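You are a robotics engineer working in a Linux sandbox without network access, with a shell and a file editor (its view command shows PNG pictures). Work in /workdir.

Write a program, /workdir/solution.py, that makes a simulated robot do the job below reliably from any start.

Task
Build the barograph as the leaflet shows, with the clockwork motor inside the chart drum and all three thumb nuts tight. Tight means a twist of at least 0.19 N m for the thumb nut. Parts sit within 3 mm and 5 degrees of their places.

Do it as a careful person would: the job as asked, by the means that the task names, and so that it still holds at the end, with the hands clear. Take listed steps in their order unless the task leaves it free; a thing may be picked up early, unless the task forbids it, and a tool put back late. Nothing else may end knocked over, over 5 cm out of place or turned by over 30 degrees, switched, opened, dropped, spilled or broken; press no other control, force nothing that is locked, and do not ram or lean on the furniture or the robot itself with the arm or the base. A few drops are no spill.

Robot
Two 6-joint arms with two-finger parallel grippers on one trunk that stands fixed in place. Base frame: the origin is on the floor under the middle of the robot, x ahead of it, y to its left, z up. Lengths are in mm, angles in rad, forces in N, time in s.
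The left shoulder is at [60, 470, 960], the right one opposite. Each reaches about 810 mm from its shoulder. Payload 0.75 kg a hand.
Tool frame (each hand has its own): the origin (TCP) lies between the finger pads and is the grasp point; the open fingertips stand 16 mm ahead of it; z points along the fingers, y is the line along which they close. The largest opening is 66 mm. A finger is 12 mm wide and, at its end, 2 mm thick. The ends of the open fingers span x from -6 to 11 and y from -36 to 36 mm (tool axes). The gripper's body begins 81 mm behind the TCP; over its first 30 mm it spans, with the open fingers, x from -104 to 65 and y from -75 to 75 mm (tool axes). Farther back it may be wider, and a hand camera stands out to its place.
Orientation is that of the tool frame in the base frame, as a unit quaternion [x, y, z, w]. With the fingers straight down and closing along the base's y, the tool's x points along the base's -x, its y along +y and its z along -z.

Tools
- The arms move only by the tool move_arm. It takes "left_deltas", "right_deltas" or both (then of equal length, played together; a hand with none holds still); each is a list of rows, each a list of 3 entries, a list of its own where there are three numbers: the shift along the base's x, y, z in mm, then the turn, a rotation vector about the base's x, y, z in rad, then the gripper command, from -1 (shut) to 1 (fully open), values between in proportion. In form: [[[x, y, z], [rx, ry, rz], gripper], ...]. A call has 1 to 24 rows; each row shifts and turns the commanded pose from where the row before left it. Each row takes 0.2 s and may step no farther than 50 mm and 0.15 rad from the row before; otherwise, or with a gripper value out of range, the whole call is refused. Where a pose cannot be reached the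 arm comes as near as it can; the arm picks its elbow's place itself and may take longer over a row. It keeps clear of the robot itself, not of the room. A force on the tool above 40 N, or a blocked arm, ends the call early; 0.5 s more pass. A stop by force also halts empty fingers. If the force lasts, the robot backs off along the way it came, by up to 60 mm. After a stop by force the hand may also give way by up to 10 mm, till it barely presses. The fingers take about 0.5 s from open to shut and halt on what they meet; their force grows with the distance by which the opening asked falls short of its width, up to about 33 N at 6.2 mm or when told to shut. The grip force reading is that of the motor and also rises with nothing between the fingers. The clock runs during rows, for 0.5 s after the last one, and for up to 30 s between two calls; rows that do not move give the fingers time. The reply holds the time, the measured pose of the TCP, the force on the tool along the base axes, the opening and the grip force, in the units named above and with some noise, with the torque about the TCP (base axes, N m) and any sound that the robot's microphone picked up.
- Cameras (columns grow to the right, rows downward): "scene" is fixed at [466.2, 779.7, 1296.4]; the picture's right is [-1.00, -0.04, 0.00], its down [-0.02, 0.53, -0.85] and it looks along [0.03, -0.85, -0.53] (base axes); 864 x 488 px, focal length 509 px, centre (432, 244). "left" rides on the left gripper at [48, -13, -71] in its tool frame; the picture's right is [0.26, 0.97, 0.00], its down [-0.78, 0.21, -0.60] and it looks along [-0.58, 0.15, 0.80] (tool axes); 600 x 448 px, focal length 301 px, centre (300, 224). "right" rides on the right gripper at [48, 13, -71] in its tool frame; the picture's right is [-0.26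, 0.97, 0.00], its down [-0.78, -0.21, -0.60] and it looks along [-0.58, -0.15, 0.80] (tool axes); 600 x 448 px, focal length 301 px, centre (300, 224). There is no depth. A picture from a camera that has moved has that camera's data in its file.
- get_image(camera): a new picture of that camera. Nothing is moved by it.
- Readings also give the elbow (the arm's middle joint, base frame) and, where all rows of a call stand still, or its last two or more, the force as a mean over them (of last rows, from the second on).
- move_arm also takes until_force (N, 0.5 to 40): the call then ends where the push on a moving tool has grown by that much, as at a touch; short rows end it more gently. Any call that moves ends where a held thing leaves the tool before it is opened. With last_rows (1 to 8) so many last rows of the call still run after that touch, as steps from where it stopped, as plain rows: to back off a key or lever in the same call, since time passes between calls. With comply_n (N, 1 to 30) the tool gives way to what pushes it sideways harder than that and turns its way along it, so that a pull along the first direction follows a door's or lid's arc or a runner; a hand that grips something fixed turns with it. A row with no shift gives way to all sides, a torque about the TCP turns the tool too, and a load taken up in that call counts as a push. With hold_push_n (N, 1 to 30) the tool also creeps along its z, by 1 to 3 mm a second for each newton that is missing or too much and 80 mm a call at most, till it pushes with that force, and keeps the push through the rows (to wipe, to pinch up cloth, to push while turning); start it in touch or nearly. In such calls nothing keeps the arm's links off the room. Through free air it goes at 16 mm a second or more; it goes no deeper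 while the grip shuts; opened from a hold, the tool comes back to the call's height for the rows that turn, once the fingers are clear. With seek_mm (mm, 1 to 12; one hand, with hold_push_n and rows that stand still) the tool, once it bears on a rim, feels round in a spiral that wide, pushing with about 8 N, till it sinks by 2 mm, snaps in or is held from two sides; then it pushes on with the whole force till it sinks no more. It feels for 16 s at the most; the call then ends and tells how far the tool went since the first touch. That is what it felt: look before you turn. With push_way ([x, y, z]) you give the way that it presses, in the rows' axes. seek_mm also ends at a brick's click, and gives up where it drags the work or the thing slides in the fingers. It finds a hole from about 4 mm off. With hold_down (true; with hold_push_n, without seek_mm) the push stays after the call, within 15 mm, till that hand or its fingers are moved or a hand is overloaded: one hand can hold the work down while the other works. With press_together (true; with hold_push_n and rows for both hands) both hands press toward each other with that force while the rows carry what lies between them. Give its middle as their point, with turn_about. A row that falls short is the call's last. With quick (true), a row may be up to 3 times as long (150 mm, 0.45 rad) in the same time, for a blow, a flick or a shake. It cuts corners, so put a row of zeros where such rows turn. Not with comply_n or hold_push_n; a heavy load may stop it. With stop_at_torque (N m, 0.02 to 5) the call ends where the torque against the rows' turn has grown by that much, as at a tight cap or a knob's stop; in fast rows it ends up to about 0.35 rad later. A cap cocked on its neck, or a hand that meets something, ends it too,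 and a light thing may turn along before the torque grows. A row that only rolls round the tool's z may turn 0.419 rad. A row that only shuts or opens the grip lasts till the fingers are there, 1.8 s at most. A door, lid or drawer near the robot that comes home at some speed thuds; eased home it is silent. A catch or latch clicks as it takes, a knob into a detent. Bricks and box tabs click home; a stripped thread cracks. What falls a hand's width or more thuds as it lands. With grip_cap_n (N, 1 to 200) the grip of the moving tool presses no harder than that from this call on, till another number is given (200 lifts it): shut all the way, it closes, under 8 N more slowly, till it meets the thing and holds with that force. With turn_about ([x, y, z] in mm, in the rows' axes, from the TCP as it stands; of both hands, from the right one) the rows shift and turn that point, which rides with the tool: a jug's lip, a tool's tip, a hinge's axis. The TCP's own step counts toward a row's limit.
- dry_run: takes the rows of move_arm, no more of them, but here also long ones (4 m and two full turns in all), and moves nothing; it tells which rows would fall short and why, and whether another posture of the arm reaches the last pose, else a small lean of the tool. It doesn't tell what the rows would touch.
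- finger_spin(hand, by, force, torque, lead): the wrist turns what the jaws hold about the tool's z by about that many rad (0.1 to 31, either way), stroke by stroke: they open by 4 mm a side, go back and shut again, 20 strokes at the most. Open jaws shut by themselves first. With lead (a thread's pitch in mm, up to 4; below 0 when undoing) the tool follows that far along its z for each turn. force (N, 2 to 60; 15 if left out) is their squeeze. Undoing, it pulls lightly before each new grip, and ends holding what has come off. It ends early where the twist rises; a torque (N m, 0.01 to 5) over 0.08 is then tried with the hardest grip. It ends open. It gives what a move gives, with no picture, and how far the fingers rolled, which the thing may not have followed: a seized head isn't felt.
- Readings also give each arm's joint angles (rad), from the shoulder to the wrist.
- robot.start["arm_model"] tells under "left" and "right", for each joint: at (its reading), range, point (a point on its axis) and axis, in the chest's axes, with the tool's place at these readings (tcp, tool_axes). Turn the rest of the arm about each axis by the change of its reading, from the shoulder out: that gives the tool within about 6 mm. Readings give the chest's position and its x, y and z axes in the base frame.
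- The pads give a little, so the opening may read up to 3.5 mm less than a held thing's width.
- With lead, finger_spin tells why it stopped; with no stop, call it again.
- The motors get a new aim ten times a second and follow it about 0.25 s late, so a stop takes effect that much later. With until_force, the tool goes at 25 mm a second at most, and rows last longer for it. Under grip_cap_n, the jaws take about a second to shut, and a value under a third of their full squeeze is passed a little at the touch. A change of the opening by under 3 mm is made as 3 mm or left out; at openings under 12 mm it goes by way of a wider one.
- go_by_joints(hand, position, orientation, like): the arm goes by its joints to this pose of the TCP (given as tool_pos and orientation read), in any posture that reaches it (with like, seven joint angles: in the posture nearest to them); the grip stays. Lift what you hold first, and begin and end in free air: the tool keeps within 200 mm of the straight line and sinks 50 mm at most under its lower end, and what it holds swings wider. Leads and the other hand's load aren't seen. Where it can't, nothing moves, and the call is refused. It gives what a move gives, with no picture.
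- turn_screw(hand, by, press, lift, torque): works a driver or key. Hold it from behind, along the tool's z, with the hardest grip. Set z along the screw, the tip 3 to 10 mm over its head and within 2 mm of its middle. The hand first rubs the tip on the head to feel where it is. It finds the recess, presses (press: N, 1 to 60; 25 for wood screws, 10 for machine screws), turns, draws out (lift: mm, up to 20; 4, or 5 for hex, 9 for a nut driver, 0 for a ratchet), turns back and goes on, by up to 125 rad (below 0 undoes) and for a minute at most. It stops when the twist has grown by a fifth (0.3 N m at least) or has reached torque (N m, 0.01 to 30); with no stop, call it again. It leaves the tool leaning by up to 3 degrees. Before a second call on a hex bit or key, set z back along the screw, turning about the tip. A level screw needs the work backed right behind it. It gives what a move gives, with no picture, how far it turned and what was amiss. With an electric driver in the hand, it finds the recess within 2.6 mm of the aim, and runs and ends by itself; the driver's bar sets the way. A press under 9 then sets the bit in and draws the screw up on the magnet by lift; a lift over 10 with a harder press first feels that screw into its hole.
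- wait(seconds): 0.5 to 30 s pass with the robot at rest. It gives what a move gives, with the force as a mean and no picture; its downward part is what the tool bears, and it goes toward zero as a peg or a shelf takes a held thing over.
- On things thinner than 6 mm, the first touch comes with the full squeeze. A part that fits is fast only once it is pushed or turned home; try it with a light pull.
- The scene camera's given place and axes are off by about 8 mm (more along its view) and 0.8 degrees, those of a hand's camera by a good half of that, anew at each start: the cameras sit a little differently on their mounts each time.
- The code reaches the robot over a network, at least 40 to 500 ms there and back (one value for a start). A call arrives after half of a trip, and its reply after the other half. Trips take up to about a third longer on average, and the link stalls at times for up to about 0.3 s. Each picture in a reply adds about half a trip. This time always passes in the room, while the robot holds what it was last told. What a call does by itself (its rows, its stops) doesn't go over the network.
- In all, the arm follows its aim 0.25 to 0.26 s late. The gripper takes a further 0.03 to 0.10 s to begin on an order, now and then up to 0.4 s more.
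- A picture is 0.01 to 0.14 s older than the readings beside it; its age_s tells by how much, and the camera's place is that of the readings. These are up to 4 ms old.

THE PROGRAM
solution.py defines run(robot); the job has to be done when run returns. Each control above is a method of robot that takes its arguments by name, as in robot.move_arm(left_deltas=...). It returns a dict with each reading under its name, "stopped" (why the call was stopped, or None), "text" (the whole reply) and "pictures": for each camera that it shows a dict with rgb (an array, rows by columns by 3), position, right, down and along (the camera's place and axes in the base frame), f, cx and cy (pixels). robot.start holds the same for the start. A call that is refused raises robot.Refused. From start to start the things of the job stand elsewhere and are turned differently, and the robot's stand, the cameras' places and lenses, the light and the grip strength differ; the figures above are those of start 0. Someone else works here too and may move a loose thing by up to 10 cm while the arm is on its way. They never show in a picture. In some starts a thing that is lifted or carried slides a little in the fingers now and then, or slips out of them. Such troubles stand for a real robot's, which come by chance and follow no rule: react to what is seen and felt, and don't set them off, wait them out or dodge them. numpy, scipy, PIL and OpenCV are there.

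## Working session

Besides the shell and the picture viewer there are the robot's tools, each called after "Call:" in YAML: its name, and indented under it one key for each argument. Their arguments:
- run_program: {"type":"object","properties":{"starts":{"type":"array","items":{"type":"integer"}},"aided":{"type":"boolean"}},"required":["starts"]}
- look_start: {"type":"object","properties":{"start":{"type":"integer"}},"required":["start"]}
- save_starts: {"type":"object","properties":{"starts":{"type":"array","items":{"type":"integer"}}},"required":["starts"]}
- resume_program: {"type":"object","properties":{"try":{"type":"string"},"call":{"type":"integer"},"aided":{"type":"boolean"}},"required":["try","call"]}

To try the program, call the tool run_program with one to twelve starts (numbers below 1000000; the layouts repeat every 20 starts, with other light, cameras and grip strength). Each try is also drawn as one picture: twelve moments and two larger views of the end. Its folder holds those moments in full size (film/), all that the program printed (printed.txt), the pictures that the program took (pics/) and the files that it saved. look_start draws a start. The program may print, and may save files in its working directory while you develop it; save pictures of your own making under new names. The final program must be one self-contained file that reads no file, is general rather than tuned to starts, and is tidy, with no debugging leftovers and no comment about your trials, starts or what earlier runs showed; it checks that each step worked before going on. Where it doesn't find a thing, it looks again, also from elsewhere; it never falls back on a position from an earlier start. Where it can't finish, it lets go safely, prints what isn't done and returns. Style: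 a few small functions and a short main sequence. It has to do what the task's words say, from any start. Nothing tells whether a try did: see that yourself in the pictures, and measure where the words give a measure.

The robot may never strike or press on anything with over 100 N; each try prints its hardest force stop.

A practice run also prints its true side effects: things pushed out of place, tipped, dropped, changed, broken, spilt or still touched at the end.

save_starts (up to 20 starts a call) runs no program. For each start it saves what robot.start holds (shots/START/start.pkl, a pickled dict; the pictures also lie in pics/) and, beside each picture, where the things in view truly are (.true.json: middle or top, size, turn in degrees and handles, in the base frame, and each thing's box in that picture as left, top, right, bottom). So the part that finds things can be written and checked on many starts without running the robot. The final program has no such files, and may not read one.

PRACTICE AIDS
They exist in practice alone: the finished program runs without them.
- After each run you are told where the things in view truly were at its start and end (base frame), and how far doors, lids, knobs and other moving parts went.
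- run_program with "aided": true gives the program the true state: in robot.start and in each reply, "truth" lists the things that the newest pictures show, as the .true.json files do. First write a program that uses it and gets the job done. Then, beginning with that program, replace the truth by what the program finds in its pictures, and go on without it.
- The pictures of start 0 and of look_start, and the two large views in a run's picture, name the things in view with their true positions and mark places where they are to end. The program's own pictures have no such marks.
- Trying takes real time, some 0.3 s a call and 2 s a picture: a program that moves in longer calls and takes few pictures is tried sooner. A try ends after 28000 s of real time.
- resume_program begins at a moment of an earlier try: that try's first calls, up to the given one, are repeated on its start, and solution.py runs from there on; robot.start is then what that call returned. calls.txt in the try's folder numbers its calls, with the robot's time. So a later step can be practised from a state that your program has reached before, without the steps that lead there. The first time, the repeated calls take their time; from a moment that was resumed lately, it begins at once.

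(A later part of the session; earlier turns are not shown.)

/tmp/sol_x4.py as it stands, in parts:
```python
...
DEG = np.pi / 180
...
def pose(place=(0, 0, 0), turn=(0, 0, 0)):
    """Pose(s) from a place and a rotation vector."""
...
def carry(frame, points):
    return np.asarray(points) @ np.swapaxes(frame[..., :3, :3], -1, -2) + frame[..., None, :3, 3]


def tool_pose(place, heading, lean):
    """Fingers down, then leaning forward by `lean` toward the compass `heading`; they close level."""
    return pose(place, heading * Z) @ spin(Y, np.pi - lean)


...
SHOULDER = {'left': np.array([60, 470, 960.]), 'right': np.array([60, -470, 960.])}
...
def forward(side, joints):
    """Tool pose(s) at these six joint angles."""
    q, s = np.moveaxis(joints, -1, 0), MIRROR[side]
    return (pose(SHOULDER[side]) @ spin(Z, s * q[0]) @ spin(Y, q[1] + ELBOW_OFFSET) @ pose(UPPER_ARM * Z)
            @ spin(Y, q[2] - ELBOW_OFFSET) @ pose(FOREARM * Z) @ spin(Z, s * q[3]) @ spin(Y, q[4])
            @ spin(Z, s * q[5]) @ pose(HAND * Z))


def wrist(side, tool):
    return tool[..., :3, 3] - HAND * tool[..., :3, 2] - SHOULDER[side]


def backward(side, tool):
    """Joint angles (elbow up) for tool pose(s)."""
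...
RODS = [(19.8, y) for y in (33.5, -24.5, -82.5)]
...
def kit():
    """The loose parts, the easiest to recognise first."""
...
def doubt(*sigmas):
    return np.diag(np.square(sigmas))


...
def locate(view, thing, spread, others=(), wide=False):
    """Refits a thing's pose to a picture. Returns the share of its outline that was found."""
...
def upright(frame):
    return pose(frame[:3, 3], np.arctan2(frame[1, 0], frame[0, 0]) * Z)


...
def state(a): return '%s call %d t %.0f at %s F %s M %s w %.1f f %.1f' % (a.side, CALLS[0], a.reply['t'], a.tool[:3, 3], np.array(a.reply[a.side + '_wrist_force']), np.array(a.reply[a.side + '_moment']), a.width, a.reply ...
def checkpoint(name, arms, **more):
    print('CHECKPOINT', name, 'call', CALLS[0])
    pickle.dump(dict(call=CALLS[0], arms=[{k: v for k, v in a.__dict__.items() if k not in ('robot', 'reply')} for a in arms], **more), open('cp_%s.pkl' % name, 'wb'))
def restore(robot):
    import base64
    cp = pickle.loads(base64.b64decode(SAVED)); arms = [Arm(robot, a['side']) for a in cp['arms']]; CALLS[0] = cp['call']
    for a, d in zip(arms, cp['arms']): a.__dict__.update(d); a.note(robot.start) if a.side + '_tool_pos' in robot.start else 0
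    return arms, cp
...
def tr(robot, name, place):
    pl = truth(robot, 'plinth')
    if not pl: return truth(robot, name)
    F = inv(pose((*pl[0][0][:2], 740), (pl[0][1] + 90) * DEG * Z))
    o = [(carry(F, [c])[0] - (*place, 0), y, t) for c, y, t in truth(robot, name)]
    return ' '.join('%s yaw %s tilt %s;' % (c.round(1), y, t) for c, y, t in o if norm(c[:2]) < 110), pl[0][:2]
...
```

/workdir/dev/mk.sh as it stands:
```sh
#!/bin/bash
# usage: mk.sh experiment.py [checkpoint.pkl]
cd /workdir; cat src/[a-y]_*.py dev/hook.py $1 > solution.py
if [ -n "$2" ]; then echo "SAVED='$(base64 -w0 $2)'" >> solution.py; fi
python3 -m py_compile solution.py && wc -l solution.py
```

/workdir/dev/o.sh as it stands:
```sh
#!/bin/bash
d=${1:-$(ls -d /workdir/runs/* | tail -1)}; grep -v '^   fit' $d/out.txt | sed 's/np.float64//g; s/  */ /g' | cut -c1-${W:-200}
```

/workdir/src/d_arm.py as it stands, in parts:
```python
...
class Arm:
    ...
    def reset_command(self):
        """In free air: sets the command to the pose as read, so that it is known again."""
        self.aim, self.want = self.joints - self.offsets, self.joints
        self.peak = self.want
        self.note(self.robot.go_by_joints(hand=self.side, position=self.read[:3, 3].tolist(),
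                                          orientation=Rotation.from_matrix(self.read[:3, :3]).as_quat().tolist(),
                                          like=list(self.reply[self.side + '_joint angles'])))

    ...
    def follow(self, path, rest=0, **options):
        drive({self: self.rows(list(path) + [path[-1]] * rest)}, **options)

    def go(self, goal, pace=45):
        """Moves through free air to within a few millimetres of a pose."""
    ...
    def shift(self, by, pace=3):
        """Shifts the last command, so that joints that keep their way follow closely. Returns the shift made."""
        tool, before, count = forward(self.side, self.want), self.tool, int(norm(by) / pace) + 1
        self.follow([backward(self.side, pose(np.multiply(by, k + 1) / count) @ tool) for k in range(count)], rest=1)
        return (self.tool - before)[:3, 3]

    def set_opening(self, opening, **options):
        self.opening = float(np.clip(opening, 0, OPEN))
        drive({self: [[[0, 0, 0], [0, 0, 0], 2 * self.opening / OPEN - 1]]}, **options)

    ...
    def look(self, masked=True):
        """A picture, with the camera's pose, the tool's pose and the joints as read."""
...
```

```bash
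cd /workdir; W=220 dev/o.sh runs/017_start1 | head -50; sed -n '/^def main/,/^SAVED/p' runs/017_start1/solution.py | cut -c1-220 | head -40
```

```text
[{'name': 'thumb nut', 'centre': [515.0, -25.0, 851.0], 'size': [26.0, 26.0, 14.0], 'yaw': -35.0, 'tilt': 0, 'foot_top_z': [844.0, 858.0]}, {'name': 'thumb nut', 'centre': [451.0, -313.0, 755.0], 'size': [26.0, 26.0, 14.
down right call 354 t 576 at [521.25 -26.3 865.13] F [-5.3 -3.5 6.3] M [-0.17 0.16 0.02] w 25.0 f 24.7 [ 0.8 -0.9 111. ] yaw -35.0 tilt 0; [[844.0, 858.0]]
down right call 356 t 578 at [521.35 -26.2 865.04] F [-5. -3.2 9. ] M [-0.21 0.25 0.02] w 25.0 f 25.5 [ 0.8 -0.9 111. ] yaw -35.0 tilt 0; [[844.0, 858.0]]
down right call 358 t 579 at [522.04 -25.72 864.07] F [ 1.7 2.2 12. ] M [-0.25 0.19 0.02] w 25.0 f 25.0 [ 0.8 -0.9 111. ] yaw -35.0 tilt 0; [[844.0, 858.0]]
down right call 360 t 581 at [522.04 -25.62 864.17] F [-3.8 -3.7 11.6] M [-0.24 0.19 0.01] w 25.0 f 24.7 [ 0.8 -0.9 111. ] yaw -35.0 tilt 0; [[844.0, 858.0]]
[{'name': 'thumb nut', 'centre': [515.0, -25.0, 851.0], 'size': [26.0, 26.0, 14.0], 'yaw': -35.0, 'tilt': 0, 'foot_top_z': [844.0, 858.0]}, {'name': 'thumb nut', 'centre': [451.0, -313.0, 755.0], 'size': [26.0, 26.0, 14.
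cw30 right call 362 t 583 at [521.95 -25.04 863.85] F [-15.8 -16.8 6.7] M [ 0.14 -0.08 0.04] w 25.0 f 25.1 [ 0.8 -0.9 111. ] yaw -64.0 tilt 0; [[844.0, 858.0]]
cw20 right call 364 t 585 at [521.71 -24.5 863.85] F [-15.9 -17. 6.2] M [ 0.11 -0.01 0.12] w 25.0 f 25.2 [ 0.8 -0.9 111. ] yaw -84.0 tilt 0; [[844.0, 858.0]]
pull right call 366 t 587 at [518.92 -25.57 864.83] F [ -7.6 -8.8 -14.1] M [ 0.07 -0.18 0.06] w 25.0 f 25.0 [ 0.2 -0.5 112. ] yaw -85.0 tilt 1; [[844.0, 859.0]]
back right call 368 t 588 at [520.95 -25.32 861.98] F [-3.5 -2.7 9.2] M [0.09 0.01 0.05] w 25.0 f 25.1 [ 0.2 -0.5 111. ] yaw -85.0 tilt 0; [[844.0, 858.0]]
open right call 370 t 590 at [521.04 -24.92 860.99] F [ 8.7 10.4 2.2] M [-0.19 0.11 -0.04] w 39.9 f 0.0 [ 0.2 -0.5 111. ] yaw -85.0 tilt 0; [[844.0, 858.0]]
 STOPPED 371 the grip shut on nothing
 TEXT 371 fingers rolled: 1.71
 TEXT 371 strokes: 4
 TEXT 371 stopped: the grip shut on nothing
t: 635.5
left_tool_pos: [319.0, 402.4, 999.9]
left_orientation: [0.007, 0.998, -0.002, 0.064]
left_wrist_force: [-0.3, 1.0, -0.5]
left_mean force: [-0.4, 0.17, -0.92]
left_moment: [-0.08, -0.1, -0.05]
left_grip_width: 62.4
left_finger_force: 0.1
left_joint angles: [0.278, -0.361, 0.0, 2.145, -0.031, 1.236, 0.272]
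left_elbow: [11.9, 484.0, 1261.8]
right_tool_pos: [507.6, -23.7, 871.8]
right_orientation: [0.863, 0.474, 0.161, 0.072]
right_wrist_force: [4.5, 6.2, 2.0]
right_mean force: [3.98, 5.88, 2.55]
right_moment: [-0.05, 0.13, -0.05]
right_grip_width: 0.0
right_finger_force: 11.3
right_joint angles: [0.862, 0.972, 0.0, 0.667, -0.26, 1.255, 3.049]
right_elbow: [243.0, -256.0, 1079.9]
chest position: [0.1, -0.1, 960.0]
chest axes: [[1.0, 0.0, 0.0001], [0.0, 1.0, 0.0], [-0.0001, 0.0, 1.0]]
fingers rolled: 1.71
strokes: 4
stopped: the grip shut on nothing
spin right call 372 t 636 at [512.14 -16.26 872.69] F [4.5 6.2 2. ] M [-0.05 0.13 -0.05] w 0.0 f 11.3 [ 0.2 -0.5 110. ] yaw -157.0 tilt 0; [[843.0, 857.0]]
 STOPPED 373 the jaws are shut, and hold nothing
 TEXT 373 fingers rolled: 0.0
 TEXT 373 strokes: 0
 TEXT 373 stopped: the jaws are shut, and hold nothing
t: 637.7
left_tool_pos: [319.0, 402.4, 999.9]
left_orientation: [0.007, 0.998, -0.002, 0.064]
left_wrist_force: [-0.3, 0.0, 0.1]
left_mean force: [-0.4, 0.44, -1.15]
left_moment: [-0.07, -0.1, 0.0]
def main(robot):
    arms, cp = restore(robot); L, R = arms; a = R
    def show(t): a.look(); print(t, state(a), tr(robot, 'nut', RODS[1])[0], [x.get('foot_top_z') for x in robot.truth if 'nut' in x['name']][:1])
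    held = np.array([7.34, 0, 20.5])
    print([x for x in robot.truth or [] if 'nut' in x['name']])
    for k in range(4): a.shift(-3 * Z, 1.5); show('down')
    print([x for x in robot.truth or [] if 'nut' in x['name']])
    def turn(by):
        T = forward('right', a.want); c = carry(T, [held])[0]; n = int(abs(by) / .08) + 1
        a.follow([backward('right', pose(c) @ spin(Z, by * (k + 1) / n) @ pose(-c) @ T) for k in range(n)], 1)
    turn(-30 * DEG); show('cw30'); turn(-20 * DEG); show('cw20')
    a.shift(12 * Z); show('pull'); a.shift(-9 * Z); show('back')
    a.set_opening(40); show('open')
    rep = robot.finger_spin(hand='right', by=6.28, force=15, lead=1.0); a.note(rep); print(rep['text'][-900:]); show('spin')
    rep = robot.finger_spin(hand='right', by=12, force=15, lead=1.0, torque=0.25); a.note(rep); print(rep['text'][-900:]); show('spin')
SAVED='gASVERUAAAAAAAB9lCiMBGNhbGyUTWABjARhcm1zlF2UKH2UKIwEc2lkZZSMBGxlZnSUjAdvZmZzZXRzlIwWbnVtcHkuX2NvcmUubXVsdGlhcnJheZSMDF9yZWNvbnN0cnVjdJSTlIwFbnVtcHmUjAduZGFycmF5lJOUSwCFlEMBYpSHlFKUKEsBSwaFlGgLjAVkdHlwZZSTlIwCZjiUi
```

```bash
cd /workdir; cat > dev/x6.py <<'E'
def main(robot):
    arms, cp = restore(robot); L, R = arms; a = R
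    nut = [p for p in kit() if p.name == 'nut'][0]; nut.pose = pose((521.5, -25, 844))
    C = np.array([4, 0, 12.])
    def show(t):
        v = a.look(); locate(v, nut, doubt(1.5, 1.5, 1, .003, .003, .001), wide=True); nut.pose = upright(nut.pose)
        print(t, state(a), 'nut', nut.pose[:3, 3], 'in tool', carry(inv(a.tool) @ nut.pose, [[0, 0, 9]])[0], tr(robot, 'nut', RODS[1]))
    Mz = lambda: -a.reply['right_moment'][2]
    a.opening = 36; show('start')
    centre = np.r_[nut.pose[:2, 3], 838.3 + 10]; out = np.arctan2(*(centre - SHOULDER['right'])[1::-1]); S = 40 * DEG
    def at(h, lean, c):
        T = tool_pose(0 * X, out + h, lean); T[:3, 3] = c - T[:3, :3] @ C; return T
    lean = next(l for l in np.arange(0, 40) * DEG if norm(wrist('right', at(S, l, centre))) < 592); print('lean', lean / DEG)
    err = lambda: carry(a.tool, [C])[0] - centre
    a.shift(14 * Z); a.go(pose(14 * Z) @ at(0, lean, centre), 10)
    for up in (8, 4, 1): a.shift(up * Z - err())
    bias = carry(forward('right', a.want), [C])[0] - centre - err(); print('bias', bias, 'err', err())
    now = [0]
    def turn(to, pace=0.12, **k):
        n = int(abs(to - now[0]) / pace) + 1
        a.follow([backward('right', at(h, lean, centre + bias)) for h in np.linspace(now[0], to, n + 1)[1:]], **k); now[0] = to
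    for stroke in range(32):
        log = []
        if stroke < 3: turn(0); log.append(err())
        turn(S); e0 = err(); show(stroke); centre[:2] = nut.pose[:2, 3]
        a.set_opening(0, grip_cap_n=20); w = a.width; m1 = Mz(); e1 = err()
        if stroke < 3: turn(0); log.append(err())
        turn(-S, stop_at_torque=0.15); st = a.reply['stopped']
        print('  ', state(a), 'Mz %.2f %.2f w %.1f' % (m1, Mz(), w), 'err', e0, e1, err(), log)
        bias -= 0.5 * e0
        if st or a.width < 20: break
        a.set_opening(36)
    checkpoint('seated', arms, centre=centre, lean=lean, bias=bias)
    if a.width < 20: return
    show('stop')
    a.set_opening(36); show('open'); a.reset_command(); show('reset')
    a.shift(14 * Z); a.go(pose(14 * Z) @ at(.3, lean, centre), 10); now[0] = .3
    for up in (8, 4, 1): a.shift(up * Z - err())
    bias = carry(forward('right', a.want), [C])[0] - centre - err(); show('again'); a.set_opening(0, grip_cap_n=200)
    checkpoint('regrip', arms, centre=centre, lean=lean, bias=bias)
    for k in range(16):
        turn(now[0] - .05)
        print('  ', state(a), 'Mz %.2f' % Mz(), 'q lag', (a.want - a.joints) * 1000, err())
        if k % 3 == 2: a.look(); print(tr(robot, 'nut', RODS[1]))
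        if a.reply['stopped']: break
    a.set_opening(36); show('end')
E
dev/mk.sh dev/x6.py runs/018_start1/cp_spin.pkl
```

```text
774 solution.py
```

Call:
resume_program:
  try: "018_start1"
  call: 361
  aided: true

```text
start 1: the program ran to its end; ended at 901 s after 186 calls; force stops 0; side effects: none; picture: runs/022_start1/film.png
truly, at the start (base frame, mm): aneroid capsule middle [476.0, 276.0, 754.0], turned -94.0 degrees; aneroid capsule middle [482.0, 346.0, 754.0], turned -94.0 degrees; aneroid capsule middle [551.0, 270.0, 754.0], turned -94.0 degrees; aneroid capsule middle [556.0, 340.0, 754.0], turned -94.0 degrees; aneroid capsule middle [562.0, 410.0, 754.0], turned -94.0 degrees; brass pillar middle [665.0, -284.0, 794.0], turned -99.0 degrees; brass pillar middle [655.0, -344.0, 794.0], turned -99.0 degrees; cross beam middle [516.0, -326.0, 760.0], turned -99.0 degrees; clockwork motor middle [656.0, 262.0, 772.0], turned -94.0 degrees; chart drum middle [664.0, 372.0, 796.0], turned -94.0 degrees; pen arm middle [580.0, -352.0, 770.0], turned -99.0 degrees; ink bottle middle [441.0, -384.0, 771.0], turned -99.0 degrees; thumb nut middle [462.0, -251.0, 755.0], turned -99.0 degrees; thumb nut middle [453.0, -310.0, 755.0], turned -99.0 degrees; thumb nut middle [487.0, 419.0, 755.0], turned -94.0 degrees; barograph plinth middle [592.0, 0.0, 812.0], turned -90.0 degrees
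truly, at the end (base frame, mm): aneroid capsule middle [514.0, -25.0, 784.0], turned 154.0 degrees; aneroid capsule middle [514.0, -25.0, 796.0], turned 154.0 degrees; aneroid capsule middle [514.0, -25.0, 808.0], turned -104.0 degrees; aneroid capsule middle [515.0, -25.0, 820.0], turned -104.0 degrees; aneroid capsule middle [514.0, -25.0, 832.0], turned -119.0 degrees; brass pillar middle [662.0, -285.0, 794.0], turned -99.0 degrees; brass pillar middle [653.0, -345.0, 794.0], turned -99.0 degrees; cross beam middle [514.0, -328.0, 760.0], turned -99.0 degrees; clockwork motor middle [656.0, 263.0, 772.0], turned -94.0 degrees; chart drum middle [664.0, 372.0, 796.0], turned -94.0 degrees; pen arm middle [578.0, -353.0, 770.0], turned -99.0 degrees; ink bottle middle [540.0, -129.0, 793.0], turned 12.0 degrees; thumb nut middle [515.0, -26.0, 845.0], turned -46.0 degrees; thumb nut middle [451.0, -313.0, 755.0], turned -99.0 degrees; thumb nut middle [487.0, 419.0, 755.0], turned -94.0 degrees; barograph plinth middle [494.0, -1.0, 812.0], turned -90.0 degrees
```

```bash
cd /workdir; W=300 dev/o.sh | sed 's/right call//; s/tilt 0;//' | head -120
```

```text
start  362 t 587 at [520.32 -26.09 861.85] F [3. 3.1 2.9] M [-0.12 0.15 0.01] w 39.9 f 0.1 nut [521.47 -25.45 843.78] in tool [ 1.09 -0.32 9.09] ('[ 0.8 -0.9 111. ] yaw -35.0 ', ([494.0, 0.0, 812.0], -89.0))
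lean 22.0
bias [0.21 0.21 3.47] err [-0.03 0.03 0.16]
0  370 t 598 at [520.73 -26.97 860.86] F [-16.6 -12.5 -0.3] M [ 0.05 -0.16 -0.04] w 35.9 f 0.0 nut [522.67 -25.53 843.7 ] in tool [ 1.48 -1.82 8.19] ('[ 0.8 -0.9 111. ] yaw -35.0 ', ([494.0, 0.0, 812.0], -89.0))
  373 t 605 at [519.52 -24.5 860.82] F [-16.1 -17.4 0.1] M [ 0.17 -0.05 0.09] w 25.2 f 19.1 Mz 0.07 -0.09 w 25.2 err [-0.75 -0.8 -0.07] [-0.36 -1.94 0.26] [-2.58 1.03 -0.11] [array([-0.03, 0.03, 0.16]), array([-2.51, -0.89, -0.15])]
1  377 t 610 at [521.89 -25.94 862.59] F [-17.3 -12.4 -0.8] M [ 0.04 -0.2 -0.01] w 36.1 f 0.0 nut [522.91 -25.68 842.99] in tool [ 3.56 -1. 9.99] ('[ 0.8 0.1 111. ] yaw -117.0 ', ([494.0, -1.0, 812.0], -89.0))
  380 t 616 at [520.77 -24.55 862.03] F [-12.7 -13.5 -0.4] M [ 0.23 -0.04 0.07] w 24.8 f 19.6 Mz 0.11 -0.07 w 24.8 err [-0.72 0.28 1.66] [-0.21 0.34 1.12] [-1.43 1.24 1.1 ] [array([-0.09, 0.61, 3.29]), array([-1.04, 0.58, 0.77])]
2  384 t 620 at [523.41 -27.56 861.47] F [-16.9 -12.9 -0.8] M [ 0.01 -0.17 -0.07] w 35.7 f 0.1 nut [522.37 -26.22 842.76] in tool [2.43 1.15 9.49] ('[ 0.8 0.1 110. ] yaw 165.0 ', ([494.0, -1.0, 812.0], -89.0))
  387 t 626 at [519.95 -24.24 861.21] F [-13.9 -15. -0.3] M [0.21 0.01 0.1 ] w 24.8 f 19.4 Mz -0.02 -0.10 w 24.8 err [ 0.52 -1.2 0.54] [ 0.12 -0.14 0.2 ] [-1.7 2.04 0.28] [array([1.17, 0.53, 2.98]), array([-1.19, 0.41, -0.53])]
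3  390 t 630 at [522.4 -26.17 862.22] F [-16.6 -12.6 -1.5] M [ 0.06 -0.17 -0.07] w 35.7 f 0.0 nut [522.75 -25.7 842.89] in tool [ 3.37 -0.28 9.78] ('[ 0.8 0.1 110. ] yaw 83.0 ', ([494.0, -1.0, 812.0], -89.0))
  392 t 636 at [520.67 -24.27 861.5 ] F [-15.5 -17. 0.5] M [0.26 0. 0.09] w 25.2 f 19.0 Mz -0.04 -0.09 w 25.2 err [0.13 0.79 1.29] [-0.27 0.04 0.91] [-1.38 1.49 0.57] []
4  395 t 640 at [523.41 -26.78 860.09] F [-16.5 -13.2 -1.1] M [ 0.05 -0.18 -0.05] w 36.1 f 0.1 nut [522.86 -25.2 842.45] in tool [1.8 0.7 8.59] ('[ 0.8 0.1 110. ] yaw 3.0 ', ([494.0, -1.0, 812.0], -89.0))
  397 t 646 at [521.38 -24.29 859.68] F [-14.8 -16.1 0. ] M [0.33 0.02 0.07] w 24.6 f 18.6 Mz -0.12 -0.07 w 24.8 err [ 0.72 -0.35 -0.84] [-0.15 -0.25 -0.98] [-0.82 0.99 -1.26] []
5  400 t 650 at [522.29 -25.55 861.58] F [-16.2 -13.1 -0.8] M [ 0.03 -0.15 -0.05] w 35.7 f 0.1 nut [522.52 -26.14 842.13] in tool [ 4.38 -0.32 9.5 ] ('[ 0.8 0.1 110. ] yaw -75.0 ', ([494.0, -1.0, 812.0], -89.0))
  402 t 655 at [521.18 -24.38 861.28] F [-13.4 -14.4 0.2] M [ 0.27 -0.02 0.08] w 24.8 f 19.6 Mz -0.11 -0.08 w 24.8 err [-0.54 0.37 0.65] [0.28 1.2 0.32] [-0.65 1.81 0.35] []
6  405 t 660 at [522.51 -26.87 861.09] F [-2. 0.1 1.4] M [-0.2 0.11 0.06] w 35.7 f 0.0 nut [522.98 -25.52 842.51] in tool [ 2.24 -0.32 9.42] ('[ 0.8 0.1 109. ] yaw -157.0 ', ([494.0, -1.0, 812.0], -89.0))
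  407 t 666 at [520.79 -24.38 861.39] F [-15. -16.8 0. ] M [0.27 0.01 0.09] w 25.2 f 19.7 Mz 0.05 -0.09 w 25.2 err [ 0.07 -0.02 0.17] [-0.45 0.08 0.54] [-1.53 1.21 0.45] []
7  410 t 670 at [522.6 -26.17 860.2 ] F [-17.3 -12.8 -0.7] M [ 0.02 -0.15 -0.05] w 36.1 f 0.0 nut [522.78 -25.93 841.59] in tool [ 3.32 -0.16 9.02] ('[ 0.8 0.1 109. ] yaw 122.0 ', ([494.0, -1.0, 812.0], -89.0))
  412 t 676 at [520.47 -24.36 859.89] F [-12.9 -14.6 0.2] M [0.25 0.03 0.07] w 24.6 f 19.1 Mz 0.08 -0.07 w 24.8 err [-0.31 0.07 -0.73] [-0.19 -0.04 -1.19] [-1.64 1.63 -1.04] []
8  415 t 681 at [522.2 -26.65 861.3 ] F [-17.4 -12.7 -0.8] M [ 0.08 -0.17 -0.07] w 35.7 f 0.0 nut [522.64 -25.54 842.21] in tool [ 2.63 -0.32 9.8 ] ('[ 0.8 0.1 109. ] yaw 46.0 ', ([494.0, -1.0, 812.0], -89.0))
  417 t 686 at [520.08 -24.56 861.49] F [-15.3 -16.2 -1. ] M [0.2 0. 0.1] w 24.8 f 19.1 Mz -0.00 -0.10 w 25.0 err [-0.52 -0.04 0.36] [-0.22 -0.82 0.62] [-1.89 1.04 0.55] []
9  420 t 691 at [523.5 -26.76 861.19] F [-16.5 -12.8 -0.8] M [ 0.05 -0.15 -0.09] w 35.7 f 0.1 nut [522.56 -25.89 840.96] in tool [ 3.43 1. 10.72] ('[ 0.8 0.1 109. ] yaw -36.0 ', ([494.0, -1.0, 812.0], -89.0))
  422 t 696 at [520.96 -24.45 861.12] F [-12.6 -14.3 0.1] M [0.19 0. 0.11] w 25.2 f 19.5 Mz -0.03 -0.11 w 25.2 err [ 0.9 -0.53 0.26] [0.08 0.63 0.1 ] [-0.88 1.52 0.19] []
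10  425 t 700 at [522.6 -26.35 861.92] F [-18.6 -14. -0.4] M [ 0.05 -0.16 -0.08] w 36.1 f 0.0 nut [522.56 -25.46 841.13] in tool [ 3.53 0.14 11.29] ('[ 0.8 0.1 109. ] yaw -116.0 ', ([494.0, -1.0, 812.0], -89.0))
  427 t 707 at [520.9 -24.4 861.77] F [-13.6 -15.1 0.7] M [0.31 0.07 0.07] w 24.6 f 19.4 Mz 0.10 -0.07 w 24.8 err [0.11 0.24 0.99] [ 0.16 -0.19 1.03] [-1.02 1.14 0.84] []
11  430 t 711 at [523.1 -26.17 860.5 ] F [-17.2 -12.6 -1. ] M [ 0.04 -0.16 -0.06] w 35.7 f 0.0 nut [522.56 -25.65 841.09] in tool [3.43 0.58 9.85] ('[ 0.8 0.1 108. ] yaw 166.0 ', ([494.0, -1.0, 812.0], -89.0))
  432 t 717 at [521.07 -24.47 860.78] F [-12.8 -14.9 -0.5] M [ 0.29 -0.05 0.07] w 24.8 f 18.9 Mz 0.01 -0.07 w 24.8 err [ 0.61 0.01 -0.42] [ 0.14 0.4 -0.07] [-0.79 1.22 -0.15] []
12  435 t 721 at [522.57 -26.22 862.06] F [-16.4 -12.6 -1. ] M [ 0.03 -0.17 -0.03] w 35.7 f 0.0 nut [522.53 -25.55 840.75] in tool [ 3.85 0.05 11.71] ('[ 0.8 0.1 108. ] yaw 85.0 ', ([494.0, -1.0, 812.0], -89.0))
  437 t 726 at [521.4 -24.5 862.08] F [-13.9 -16.8 -0.3] M [ 0.28 -0.04 0.08] w 25.2 f 19.3 Mz -0.03 -0.08 w 25.2 err [0.02 0.06 1.12] [0.26 0.21 1.03] [-0.47 1.13 1.15] []
13  440 t 731 at [522.77 -25.64 860.63] F [-16.3 -13.3 -1.1] M [ 0.04 -0.19 -0.03] w 36.1 f 0.1 nut [522.61 -25.55 840.36] in tool [ 4.07 0.07 10.51] ('[ 0.8 0.1 108. ] yaw 5.0 ', ([494.0, -1.0, 812.0], -89.0))
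  442 t 736 at [521.59 -24.59 859.66] F [-7. -8.2 0.4] M [0.1 0.12 0.03] w 24.6 f 19.6 Mz -0.07 -0.03 w 24.8 err [ 0.2 0.59 -0.3 ] [ 0.08 0.84 -1.47] [-0.35 0.99 -1.27] []
14  445 t 740 at [522.6 -26.66 862.08] F [-16.9 -13.7 -0.7] M [ 0.08 -0.17 -0.06] w 35.7 f 0.0 nut [522.53 -25.75 840.36] in tool [ 3.87 0.12 12.15] ('[ 0.8 0.1 108. ] yaw -74.0 ', ([494.0, -1.0, 812.0], -89.0))
  447 t 745 at [520.27 -24.75 861.89] F [-14. -14.5 -0.6] M [ 0.22 -0.03 0.08] w 24.8 f 19.5 Mz -0.06 -0.08 w 24.8 err [ 0.03 -0.39 1.15] [ 0.07 -0.41 1.32] [-1.57 1.07 0.96] []
15  450 t 749 at [522.5 -26.56 861.59] F [-16.5 -12.9 -1.1] M [ 0.05 -0.13 -0.06] w 35.7 f 0.1 nut [522.43 -25.73 840.19] in tool [ 3.81 0.13 11.83] ('[ 0.8 0.1 107. ] yaw -155.0 ', ([494.0, -1.0, 812.0], -89.0))
  452 t 755 at [520.98 -24.38 861.47] F [-13.2 -15.1 -0.1] M [ 0.32 -0.05 0.09] w 25.2 f 19.9 Mz 0.08 -0.09 w 25.2 err [ 0.01 -0.1 0.66] [0.11 0.08 0.55] [-0.76 1.38 0.54] []
16  455 t 760 at [522.3 -25.86 861.11] F [-16.5 -13.8 -0.5] M [ 0.03 -0.16 -0.07] w 36.1 f 0.1 nut [522.47 -25.42 840.03] in tool [ 4.04 -0.14 11.39] ('[ 0.8 0.1 107. ] yaw 125.0 ', ([494.0, -1.0, 812.0], -89.0))
  457 t 766 at [520.39 -24.48 860.67] F [-14.5 -16.7 -0.1] M [0.3 0.06 0.07] w 24.6 f 19.1 Mz 0.10 -0.07 w 24.6 err [-0.07 0.59 0.18] [ 0.04 -0.53 -0.07] [-1.44 1.02 -0.27] []
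17  460 t 770 at [521.78 -25.73 861.37] F [-16.1 -13. -0.7] M [ 0.04 -0.16 -0.02] w 35.5 f 0.0 nut [522.29 -26.02 839.61] in tool [ 4.88 -0.61 11.79] ('[ 1.2 0.5 107. ] yaw 46.0 ', ([494.0, -1.0, 812.0], -90.0))
  462 t 775 at [520.46 -24.74 861. ] F [-13.4 -14. -0.1] M [ 0.31 -0.08 0.07] w 24.8 f 19.7 Mz -0.07 -0.07 w 24.8 err [-0.69 0.36 0.44] [0.42 0.17 0.24] [-1.11 1.35 0.07] []
18  465 t 780 at [522.01 -27.25 860.96] F [-6.7 -5. 1.1] M [-0.09 0. -0.01] w 35.7 f 0.0 nut [522.76 -25.54 839.74] in tool [ 2.8 -0.62 12.03] ('[ 1.2 0.5 107. ] yaw -36.0 ', ([494.0, -1.0, 812.0], -90.0))
  467 t 786 at [519.96 -24.54 860.7 ] F [-13.7 -15.7 0.3] M [0.27 0. 0.09] w 25.2 f 20.0 Mz 0.06 -0.09 w 25.2 err [-0.27 -0.56 0.03] [-0.3 -0.92 0.04] [-2.11 1.1 -0.23] []
19  470 t 790 at [522.8 -26.66 860.89] F [-16.6 -12.8 -1.1] M [ 0.04 -0.17 -0.06] w 36.1 f 0.1 nut [522.59 -25.45 839.11] in tool [ 3.61 0.31 12.32] ('[ 1.2 0.5 107. ] yaw -116.0 ', ([494.0, -1.0, 812.0], -90.0))
  472 t 796 at [520.5 -24.39 861.37] F [-16.6 -15.8 -0.4] M [0.33 0.04 0.06] w 24.6 f 19.6 Mz 0.05 -0.06 w 24.6 err [ 0.08 -0.42 -0.04] [-0. -0.71 0.21] [-1.45 1.14 0.44] []
20  475 t 801 at [522.61 -26.28 861.72] F [-16.3 -12.6 -1.8] M [ 0.06 -0.17 -0.07] w 35.7 f 0.0 nut [522.38 -25.53 839.21] in tool [ 4.37 0.29 12.8 ] ('[ 1.2 0.5 106. ] yaw 166.0 ', ([494.0, -1.0, 812.0], -90.0))
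  477 t 807 at [521.21 -24.51 861.96] F [-13.2 -15.6 0.2] M [ 0.31 -0.02 0.06] w 24.8 f 19.0 Mz 0.04 -0.06 w 25.0 err [ 0.09 -0.07 0.79] [0.52 0.19 1.04] [-0.53 1.08 1.03] []
21  480 t 811 at [522.6 -26.95 862.5 ] F [-17. -12.3 -1.1] M [ 0.04 -0.16 -0.07] w 35.7 f 0.1 nut [522.42 -25.64 839.04] in tool [ 4.12 0.32 13.92] ('[ 1.2 0.5 106. ] yaw 84.0 ', ([494.0, -1.0, 812.0], -90.0))
  482 t 816 at [520.08 -24.37 861.87] F [-15.2 -17.1 0.4] M [ 0.27 -0.03 0.06] w 25.2 f 19.5 Mz -0.06 -0.06 w 25.2 err [ 0.29 -0.73 1.57] [ 0.01 -0.92 1.33] [-1.67 1.32 0.94] []
22  485 t 820 at [521.97 -25.92 860.28] F [-16.1 -12.6 0. ] M [ 0.05 -0.17 -0.05] w 36.1 f 0.0 nut [521.56 -25.31 838.18] in tool [ 4.23 0.45 12.41] ('[ 1.2 0.5 106. ] yaw 5.0 ', ([494.0, -1.0, 812.0], -90.0))
  487 t 827 at [520.74 -24.72 860.5 ] F [-12.2 -14.7 -0.1] M [ 0.33 -0.1 0.09] w 24.6 f 19.5 Mz 0.04 -0.09 w 24.6 err [-0.41 0.35 -0.65] [ 1.3 -0.06 -0.5 ] [-0.06 0.65 -0.43] []
23  490 t 831 at [521.99 -26.14 860.79] F [-16.7 -12.1 -0.8] M [ 0.02 -0.19 -0.1 ] w 35.7 f 0.0 nut [522.35 -25.87 838.45] in tool [ 4.59 -0.38 12.53] ('[ 1.2 0.5 106. ] yaw -74.0 ', ([494.0, -1.0, 812.0], -90.0))
  492 t 837 at [520.87 -24.57 860.67] F [-12.7 -14.6 0. ] M [ 0.4 -0.05 0.1 ] w 24.6 f 18.9 Mz 0.05 -0.10 w 24.8 err [ 0.46 -0.16 -0.14] [ 0.18 -0.07 -0.26] [-0.79 1.36 -0.26] []
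24  495 t 841 at [522.01 -26.57 861.51] F [-16.8 -13.2 -0.5] M [ 0.02 -0.2 -0.07] w 35.7 f 0.1 nut [522.5 -26.13 838.36] in tool [ 4.78 -0.46 13.33] ('[ 1.2 0.5 105. ] yaw -159.0 ', ([494.0, -1.0, 812.0], -90.0))
  497 t 846 at [519.98 -24.66 861.07] F [-13.3 -14.6 0.1] M [ 0.3 -0.01 0.06] w 25.2 f 19.3 Mz -0.04 -0.06 w 25.2 err [-0.28 0.02 0.58] [-0.09 0.05 0.13] [-1.86 1.55 0.14] []
25  500 t 851 at [521.92 -26.97 862.01] F [-17.5 -12.4 -1.1] M [ 0.02 -0.13 -0.05] w 36.1 f 0.1 nut [522.36 -25.73 838.42] in tool [ 4.21 -0.31 14.03] ('[ 1.2 -0.5 105. ] yaw 121.0 ', ([494.0, -1.0, 812.0], -90.0))
  502 t 856 at [520.39 -24.78 860.86] F [-13.4 -14.6 1.1] M [ 0.31 -0.03 0.08] w 24.6 f 18.5 Mz -0.03 -0.08 w 24.8 err [-0.51 -0.12 1.08] [-0.14 -1.13 0.33] [-1.33 1.04 -0.07] []
26  505 t 860 at [522.89 -26.35 860.36] F [-17. -12.5 -1.4] M [ 0.03 -0.19 -0.05] w 35.7 f 0.0 nut [522.25 -26.65 837.12] in tool [ 5.57 0.49 13.11] ('[ 0.2 -0.5 105. ] yaw 46.0 ', ([494.0, -1.0, 812.0], -90.0))
  507 t 865 at [520.37 -24.85 860.21] F [-11.2 -12.7 0.1] M [ 0.23 -0.06 0.26] w 25.0 f 20.1 Mz -0.11 -0.26 w 24.8 err [ 0.51 0.06 -0.57] [ 0.44 1.4 -0.77] [-1.19 1.89 -0.72] []
27  510 t 869 at [522.12 -27.66 862.49] F [-15.7 -12.4 -0.6] M [ 0.04 -0.18 -0.05] w 35.9 f 0.1 nut [522.59 -25.62 837.61] in tool [ 3.9 -0.31 15.53] ('[ 1.2 -0.5 105. ] yaw -32.0 ', ([494.0, -1.0, 812.0], -90.0))
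 STOPPED 512 stopped in row 3 (right hand): the torque grew by the amount asked; the commanded pose is now the measured one
 TEXT 512 stopped in row 3 (right hand): the torque grew by the amount asked; the commanded pose is now the measured one
  512 t 872 at [521.85 -25.96 862.41] F [-5.6 -3.9 -0.3] M [ 0.11 -0.1 -0.21] w 24.6 f 18.3 Mz 0.15 0.21 w 25.0 err [-0.12 -0.32 1.56] [-0.08 -1.05 1.64] [-0.42 0.35 1.48] []
CHECKPOINT seated call 512
stop  513 t 872 at [521.85 -25.96 862.41] F [-5.6 -3.9 -0.3] M [ 0.11 -0.1 -0.21] w 24.6 f 18.3 nut [521.7 -26.15 837.5 ] in tool [ 6.13 0.13 14.68] ('[ 1.2 -0.5 105. ] yaw -36.0 ', ([494.0, -1.0, 812.0], -90.0))
open  515 t 874 at [521.66 -26.35 862.21] F [ 0.1 -0.9 0.9] M [-0.04 0.2 0.02] w 35.7 f 0.1 nut [521.96 -26.4 837.77] in tool [ 5.66 -0.21 14.37] ('[ 1.2 -0.5 105. ] yaw -36.0 ', ([494.0, -1.0, 812.0], -90.0))
reset  517 t 876 at [521.16 -27.04 857.24] F [-1.8 0. 1.3] M [ 0.12 -0.1 0.03] w 35.7 f 0.0 nut [521.29 -26.81 836.63] in tool [ 3.97 -0.01 10.92] ('[ 1.2 -0.5 105. ] yaw -36.0 ', ([494.0, -1.0, 812.0], -90.0))
again  523 t 884 at [521.36 -26.3 861.44] F [-12.2 -11.3 -1.4] M [0.05 0.02 0.03] w 35.7 f 0.1 nut [521.57 -26.16 837.75] in tool [ 5.12 -0.13 13.77] ('[ 1.2 -0.5 105. ] yaw -36.0 ', ([494.0, -1.0, 812.0], -90.0))
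CHECKPOINT regrip call 524
  525 t 887 at [521.8 -25.73 861.67] F [ 6.1 3.1 -3.4] M [-0.08 0.35 0.25] w 24.8 f 24.7 Mz -0.25 q lag [ 0.98 -6.74 1.95 -2.08 -12.29 18.24] [-0.49 0.4 0.74]
  526 t 888 at [522.09 -25.21 861.58] F [13.3 11.7 0.8] M [-0.16 0.26 0.21] w 25.0 f 24.7 Mz -0.21 q lag [-0.8 -7.38 2.6 3.22 -9.46 13.73] [-0.11 0.88 0.65]
  527 t 888 at [522.42 -25.13 861.69] F [14.4 13.1 -0.1] M [-0.15 0.29 0.19] w 25.0 f 25.0 Mz -0.19 q lag [ 1.1 -3.82 -5.42 -3.28 0.08 14.44] [0.24 1.03 0.76]
('[ 1.2 -0.5 105. ] yaw -38.0 ', ([494.0, -1.0, 812.0], -90.0))
  529 t 889 at [522.52 -24.91 861.72] F [12.1 10.7 -1.9] M [-0.03 0.18 0.2 ] w 25.0 f 25.0 Mz -0.20 q lag [ 0.79 -7.4 2.26 -2.26 -6.43 14. ] [0.36 1.19 0.79]
  530 t 890 at [522.5 -24.87 861.77] F [10.1 7.8 -1.6] M [-0.01 0.1 0.16] w 25.0 f 24.9 Mz -0.16 q lag [-0.58 -8.51 4.91 2.73 -9.02 5.23] [0.38 1.18 0.83]
  531 t 891 at [522.69 -24.76 861.85] F [16.4 14.3 -0.7] M [-0.07 0.2 0.08] w 24.8 f 25.3 Mz -0.08 q lag [-0.41 -3.46 -6.15 2.44 3.5 3.36] [0.65 1.33 0.92]
('[ 1.2 -0.5 105. ] yaw -38.0 ', ([494.0, -1.0, 812.0], -90.0))
  533 t 892 at [522.7 -24.75 861.88] F [15.8 13.1 -1.3] M [0. 0.22 0.1 ] w 24.6 f 25.0 Mz -0.10 q lag [ 0.36 -2.27 -8.68 -0.17 6.14 3.32] [0.67 1.34 0.95]
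  534 t 892 at [522.62 -24.74 862.26] F [-12.2 -11.7 0.9] M [ 0.25 -0.15 0.11] w 24.6 f 25.8 Mz -0.11 q lag [ 0.85 -3.41 -4.64 -2.28 1.31 17.67] [0.61 1.27 1.33]
  535 t 893 at [522.64 -24.75 862.26] F [-6.8 -7.9 0.2] M [ 0.15 -0.1 0.26] w 24.6 f 24.9 Mz -0.26 q lag [ 1.97 -1.73 -8.15 -6.02 4.99 24.64] [0.65 1.26 1.34]
('[ 1.2 -0.5 105. ] yaw -38.0 ', ([494.0, -1.0, 812.0], -90.0))
  537 t 894 at [522.52 -24.81 862.33] F [-12.1 -13.2 0.1] M [ 0.17 -0.16 0.3 ] w 24.6 f 24.9 Mz -0.30 q lag [ 0.26 -2.29 -6.72 0.29 2.55 20.59] [0.59 1.11 1.4 ]
  538 t 895 at [522.15 -24.52 862.3 ] F [-12.9 -13.4 -0.2] M [ 0.15 -0.08 0.28] w 24.6 f 25.4 Mz -0.28 q lag [ 0.69 -1.3 -8.62 -3.72 4.12 25.62] [0.21 1.38 1.37]
  539 t 896 at [522.17 -24.53 862.3 ] F [-12.9 -14.3 0.5] M [ 0.2 -0.1 0.33] w 24.6 f 25.5 Mz -0.33 q lag [ 1.52 4.25 -20.39 -5.55 15.84 23.92] [0.27 1.41 1.37]
('[ 1.2 -0.5 105. ] yaw -44.0 ', ([494.0, -1.0, 812.0], -90.0))
  541 t 897 at [522.23 -24.46 862.28] F [-13.2 -14.5 0.6] M [ 0.21 -0.13 0.37] w 24.6 f 24.7 Mz -0.37 q lag [ 1.63 -3.64 -3.38 -7.04 -0.61 23.71] [0.27 1.38 1.35]
  542 t 897 at [522.13 -24.46 862.34] F [-11.9 -14.1 -0.3] M [ 0.1 -0.1 0.29] w 24.8 f 25.1 Mz -0.29 q lag [ 0.16 0.97 -13.37 -1.06 8.19 17.79] [0.25 1.36 1.42]
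  543 t 898 at [521.8 -24.61 862.28] F [-13.1 -14.8 -0.5] M [ 0.16 -0.08 0.29] w 25.0 f 24.7 Mz -0.29 q lag [ 1.75 5.23 -21.51 -6.9 13.98 22.79] [-0.1 1.21 1.35]
('[ 1.2 -0.5 105. ] yaw -46.0 ', ([494.0, -1.0, 812.0], -90.0))
  545 t 899 at [521.53 -24.63 862.28] F [-12.8 -15.2 0.6] M [ 0.15 -0.08 0.23] w 25.0 f 25.4 Mz -0.23 q lag [ -0.12 5.47 -22.26 -1.01 12.67 11.62] [-0.33 1.13 1.36]
end  547 t 901 at [520.56 -25.34 861.85] F [ -9.3 -10.4 -2.8] M [ 0.11 -0.13 0.02] w 35.9 f 0.0 nut [520.78 -24.93 837.79] in tool [ 5.2 0.39 14.14] ('[ 1.2 -0.5 105. ] yaw -46.0 ', ([494.0, -1.0, 812.0], -90.0))
real 1163 s cpu 26 s calls 547 pics 39
```

```bash
cd /workdir; cat dev/t6.py; echo ------; cat dev/t7.py; for r in runs/*/log.pkl; do python3 - "$r" <<'E'
import sys,pickle
L=pickle.load(open(sys.argv[1],'rb')); print(sys.argv[1],len([e for e in L if e.get('kind')=='pic']), list(L[0].keys()) if L else '')
E
done; python3 -c "
import json,glob
for s in range(20):
    print(s,[json.load(open('/workdir/shots/%d/pics/000_%s.json'%(s,c))).get('f') or json.load(open('/workdir/shots/%d/pics/000_%s.json'%(s,c))) for c in ('left','right')]) if s<3 else 0
"
```

```text
from tune import *
SPEC=dict(
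capsule=[['disc','r',0,0,26,26,1,10,{}],['bore','r',0,0,3.6,3.6,12,12.05,dict(show='top',tint=DARK)]],
nut=[['wheel','r',0,0,12.7,12.7,0,14,{}],['bore','r',0,0,3.2,3.2,14,14.05,dict(show='top')]],
bottle=[['body','r',0,0,12,12,0,28,dict(show='side top')],['neck','c',0,0,12,7.5,28,34,dict(show='side')],['cap','r',0,0,7.5,7.5,35,46,{}]],
pillar=[['tube','r',0,0,9,9,0,92,{}],['bore','r',0,0,3.8,3.8,92,92.05,dict(show='top',tint=DARK)]],
beam=[['bar','b',0,0,11,72,0,8,dict(tint=DARK)],['h1','r',0,58,4,4,8,8.05,dict(show='top')],['h2','r',0,-58,4,4,8,8.05,dict(show='top')]],
motor=[['case','r',0,0,29,29,0,30,{}],['gear','r',0,0,21,21,30,32,{}],['hub','r',0,0,10,10,32,48,{}],['bore','r',0,0,4,4,48,48.05,dict(show='top',tint=DARK)]],
drum=[['can','r',0,0,33,33,0,80,{}],['knob','r',0,0,10.5,10.5,80,97,{}]],
pen=[['hub','b',0,0,9,9,0,26,{}],['blade','b',0,105,1,96,17,22,{}],['weight','b',0,-39,8,10,11,27,{}]])
E=views('008_start0')[14:]; V=[view(e) for e in E]
I=dict(capsule=[(478,215),(477,285),(553,216),(552,286),(552,356)],nut=[(468,-310),(464,-370),(477,358)],bottle=[(460,-445)],pillar=[(672,-322),(669,-382)],beam=[(529,-379)],motor=[(658,217)],drum=[(657,327)],pen=[(590,-476)])
if __name__=='__main__':
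  ims=[]
  for k in SPEC:
    S=build(SPEC[k]); c=[]
    for p in I[k]:
        for v,e in zip(V,E):
            if (e['side']=='left')!=(p[1]>0): continue
            W=pose((p[0]+1,p[1]-2,756 if k in('beam','pen') else 748),-3*DEG*Z); T=inv(v.camera)@W; ed=outline(S,inv(T)[:3,3]); at,n,w=v.project(ed,T); fr=v.nearest_edges(at,n,ed[:,7],2)[2]
            if fr.mean()>(.9 if k!='pen' else .5): c.append((norm(T[:3,3]),v,T))
    c.sort(key=lambda x:x[0])
    for d,v,T in c[:4]:
        T,C,q=v.fit(S,T,doubt(3,3,.3,.001,.001,.02),True); ed=outline(S,inv(T)[:3,3]); at=v.project(ed,T)[0]; s=min(5,260/np.ptp(at,axis=0).max())
        ims.append(draw(v,S,T,s=s,crop=150,txt='%s %.2f'%(k,q)))
    while len(ims)%4: ims.append(ims[0]*0)
  mont([ims[i] for r in range(4) for i in list(range(8*r,8*r+3))+list(range(8*r+4,8*r+7))],6)
------
from t6 import *
SPEC.update(
capsule=[['disc','r',0,0,25.8,25.8,.5,10.5,{}],['bore','r',0,0,3.4,3.4,11,11.05,dict(show='top',tint=DARK)]],
nut=[['wheel','r',0,0,12.7,12.7,3,14,{}],['bore','r',0,0,3.2,3.2,14,14.05,dict(show='top')]],
drum=[['can','r',0,0,32.3,32.3,0,74,dict(show='side foot')],['lid','r',0,0,33,33,74,79,{}],['knob','r',0,0,10,10,80,96,{}]],
pen=[['hub','b',0,0,8,8,0,26,{}],['blade','b',0,109,.8,101,18,24,{}],['weight','b',0,-35,8,9,13,29,dict(lying=1)],['stem','b',0,-17,2,9,19,23,dict(lying=1)]])
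I['pen']=[(587.7,-480.7)]
ims=[]
for k in SPEC:
    S=build(SPEC[k]); allv=[]
    for p in I[k]:
        c=[]
        for v,e in zip(V,E):
            if (e['side']=='left')!=(p[1]>0): continue
            W=pose((p[0]+1,p[1]-2,756 if k in('beam','pen') else 748),-3*DEG*Z); T=inv(v.camera)@W; ed=outline(S,inv(T)[:3,3]); at,n,w=v.project(ed,T); fr=v.nearest_edges(at,n,ed[:,7],2)[2]
            if fr.mean()>(.7 if k!='pen' else .4) and norm(T[:3,3])<330:
                T,C,q=v.fit(S,T,doubt(3,3,.3,.001,.001,.01),False); c.append((v,to_six(v.camera@T)))
        m=np.median([x[1] for x in c],0); print(k,p,m[:3]-[*p,0],m[5]/DEG,np.std([x[1] for x in c],0)[:2],len(c))
        allv+=[[v,inv(v.camera)@from_six(m)] for v,_ in c]
    out=tune(SPEC[k],allv,(5,4,3,2,2),prior=.3,free_pose=[.4,.4,.3,.001,.001,.002]); S=build(out); allv.sort(key=lambda x:norm(x[1][:3,3]))
    for v,T in allv[:3 if k!='pen' else 0]:
        at=v.project(outline(S,inv(T)[:3,3]),T)[0]; ims.append(draw(v,S,T,s=min(5,260/np.ptp(at,axis=0).max()),crop=150,txt=k))
    if k=='pen': ims+=[draw(v,[S[0]]+S[2:],T,s=3,crop=150) for v,T in allv[:3]]
mont(ims,6)
runs/003_start0/log.pkl 0 ['stopped', 'text', 'taken', 'truth', 'pictures']
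runs/004_start0/log.pkl 39 ['kind', 'side', 'p', 'R', 'rep']
runs/005_start0/log.pkl 75 ['kind', 'side', 'p', 'R', 'rep']
runs/005_start12/log.pkl 75 ['kind', 'side', 'p', 'R', 'rep']
runs/005_start3/log.pkl 75 ['kind', 'side', 'p', 'R', 'rep']
runs/008_start0/log.pkl 47 ['kind', 'side', 'png', 'camera', 'tool', 'mount', 'width', 'read', 'truth', 'call']
runs/009_start0/log.pkl 28 ['kind', 'side', 'png', 'camera', 'tool', 'mount', 'width', 'read', 'truth', 'call']
runs/009_start1/log.pkl 28 ['kind', 'side', 'png', 'camera', 'tool', 'mount', 'width', 'read', 'truth', 'call']
runs/009_start7/log.pkl 28 ['kind', 'side', 'png', 'camera', 'tool', 'mount', 'width', 'read', 'truth', 'call']
runs/009_start9/log.pkl 28 ['kind', 'side', 'png', 'camera', 'tool', 'mount', 'width', 'read', 'truth', 'call']
runs/010_start1/log.pkl 4 ['kind', 'side', 'png', 'camera', 'tool', 'mount', 'width', 'read', 'truth', 'call']
runs/011_start1/log.pkl 82 ['kind', 'side', 'png', 'camera', 'tool', 'mount', 'width', 'read', 'truth', 'call']
runs/012_start1/log.pkl 0 
runs/012_start7/log.pkl 0 
runs/012_start9/log.pkl 0 
runs/013_start1/log.pkl 0 
runs/014_start1/log.pkl 0 
runs/015_start1/log.pkl 64 ['kind', 'side', 'png', 'camera', 'tool', 'mount', 'width', 'read', 'truth', 'call']
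runs/017_start1/log.pkl 11 ['kind', 'side', 'png', 'camera', 'tool', 'mount', 'width', 'read', 'truth', 'call']
runs/018_start1/log.pkl 7 ['kind', 'side', 'png', 'camera', 'tool', 'mount', 'width', 'read', 'truth', 'call']
runs/019_start1/log.pkl 15 ['kind', 'side', 'png', 'camera', 'tool', 'mount', 'width', 'read', 'truth', 'call']
runs/020_start1/log.pkl 19 ['kind', 'side', 'png', 'camera', 'tool', 'mount', 'width', 'read', 'truth', 'call']
runs/021_start1/log.pkl 3 ['kind', 'side', 'png', 'camera', 'tool', 'mount', 'width', 'read', 'truth', 'call']
runs/022_start1/log.pkl 39 ['kind', 'side', 'png', 'camera', 'tool', 'mount', 'width', 'read', 'truth', 'call']
0 [301.0, 301.0]
1 [301.0, 301.0]
2 [301.0, 301.0]
```

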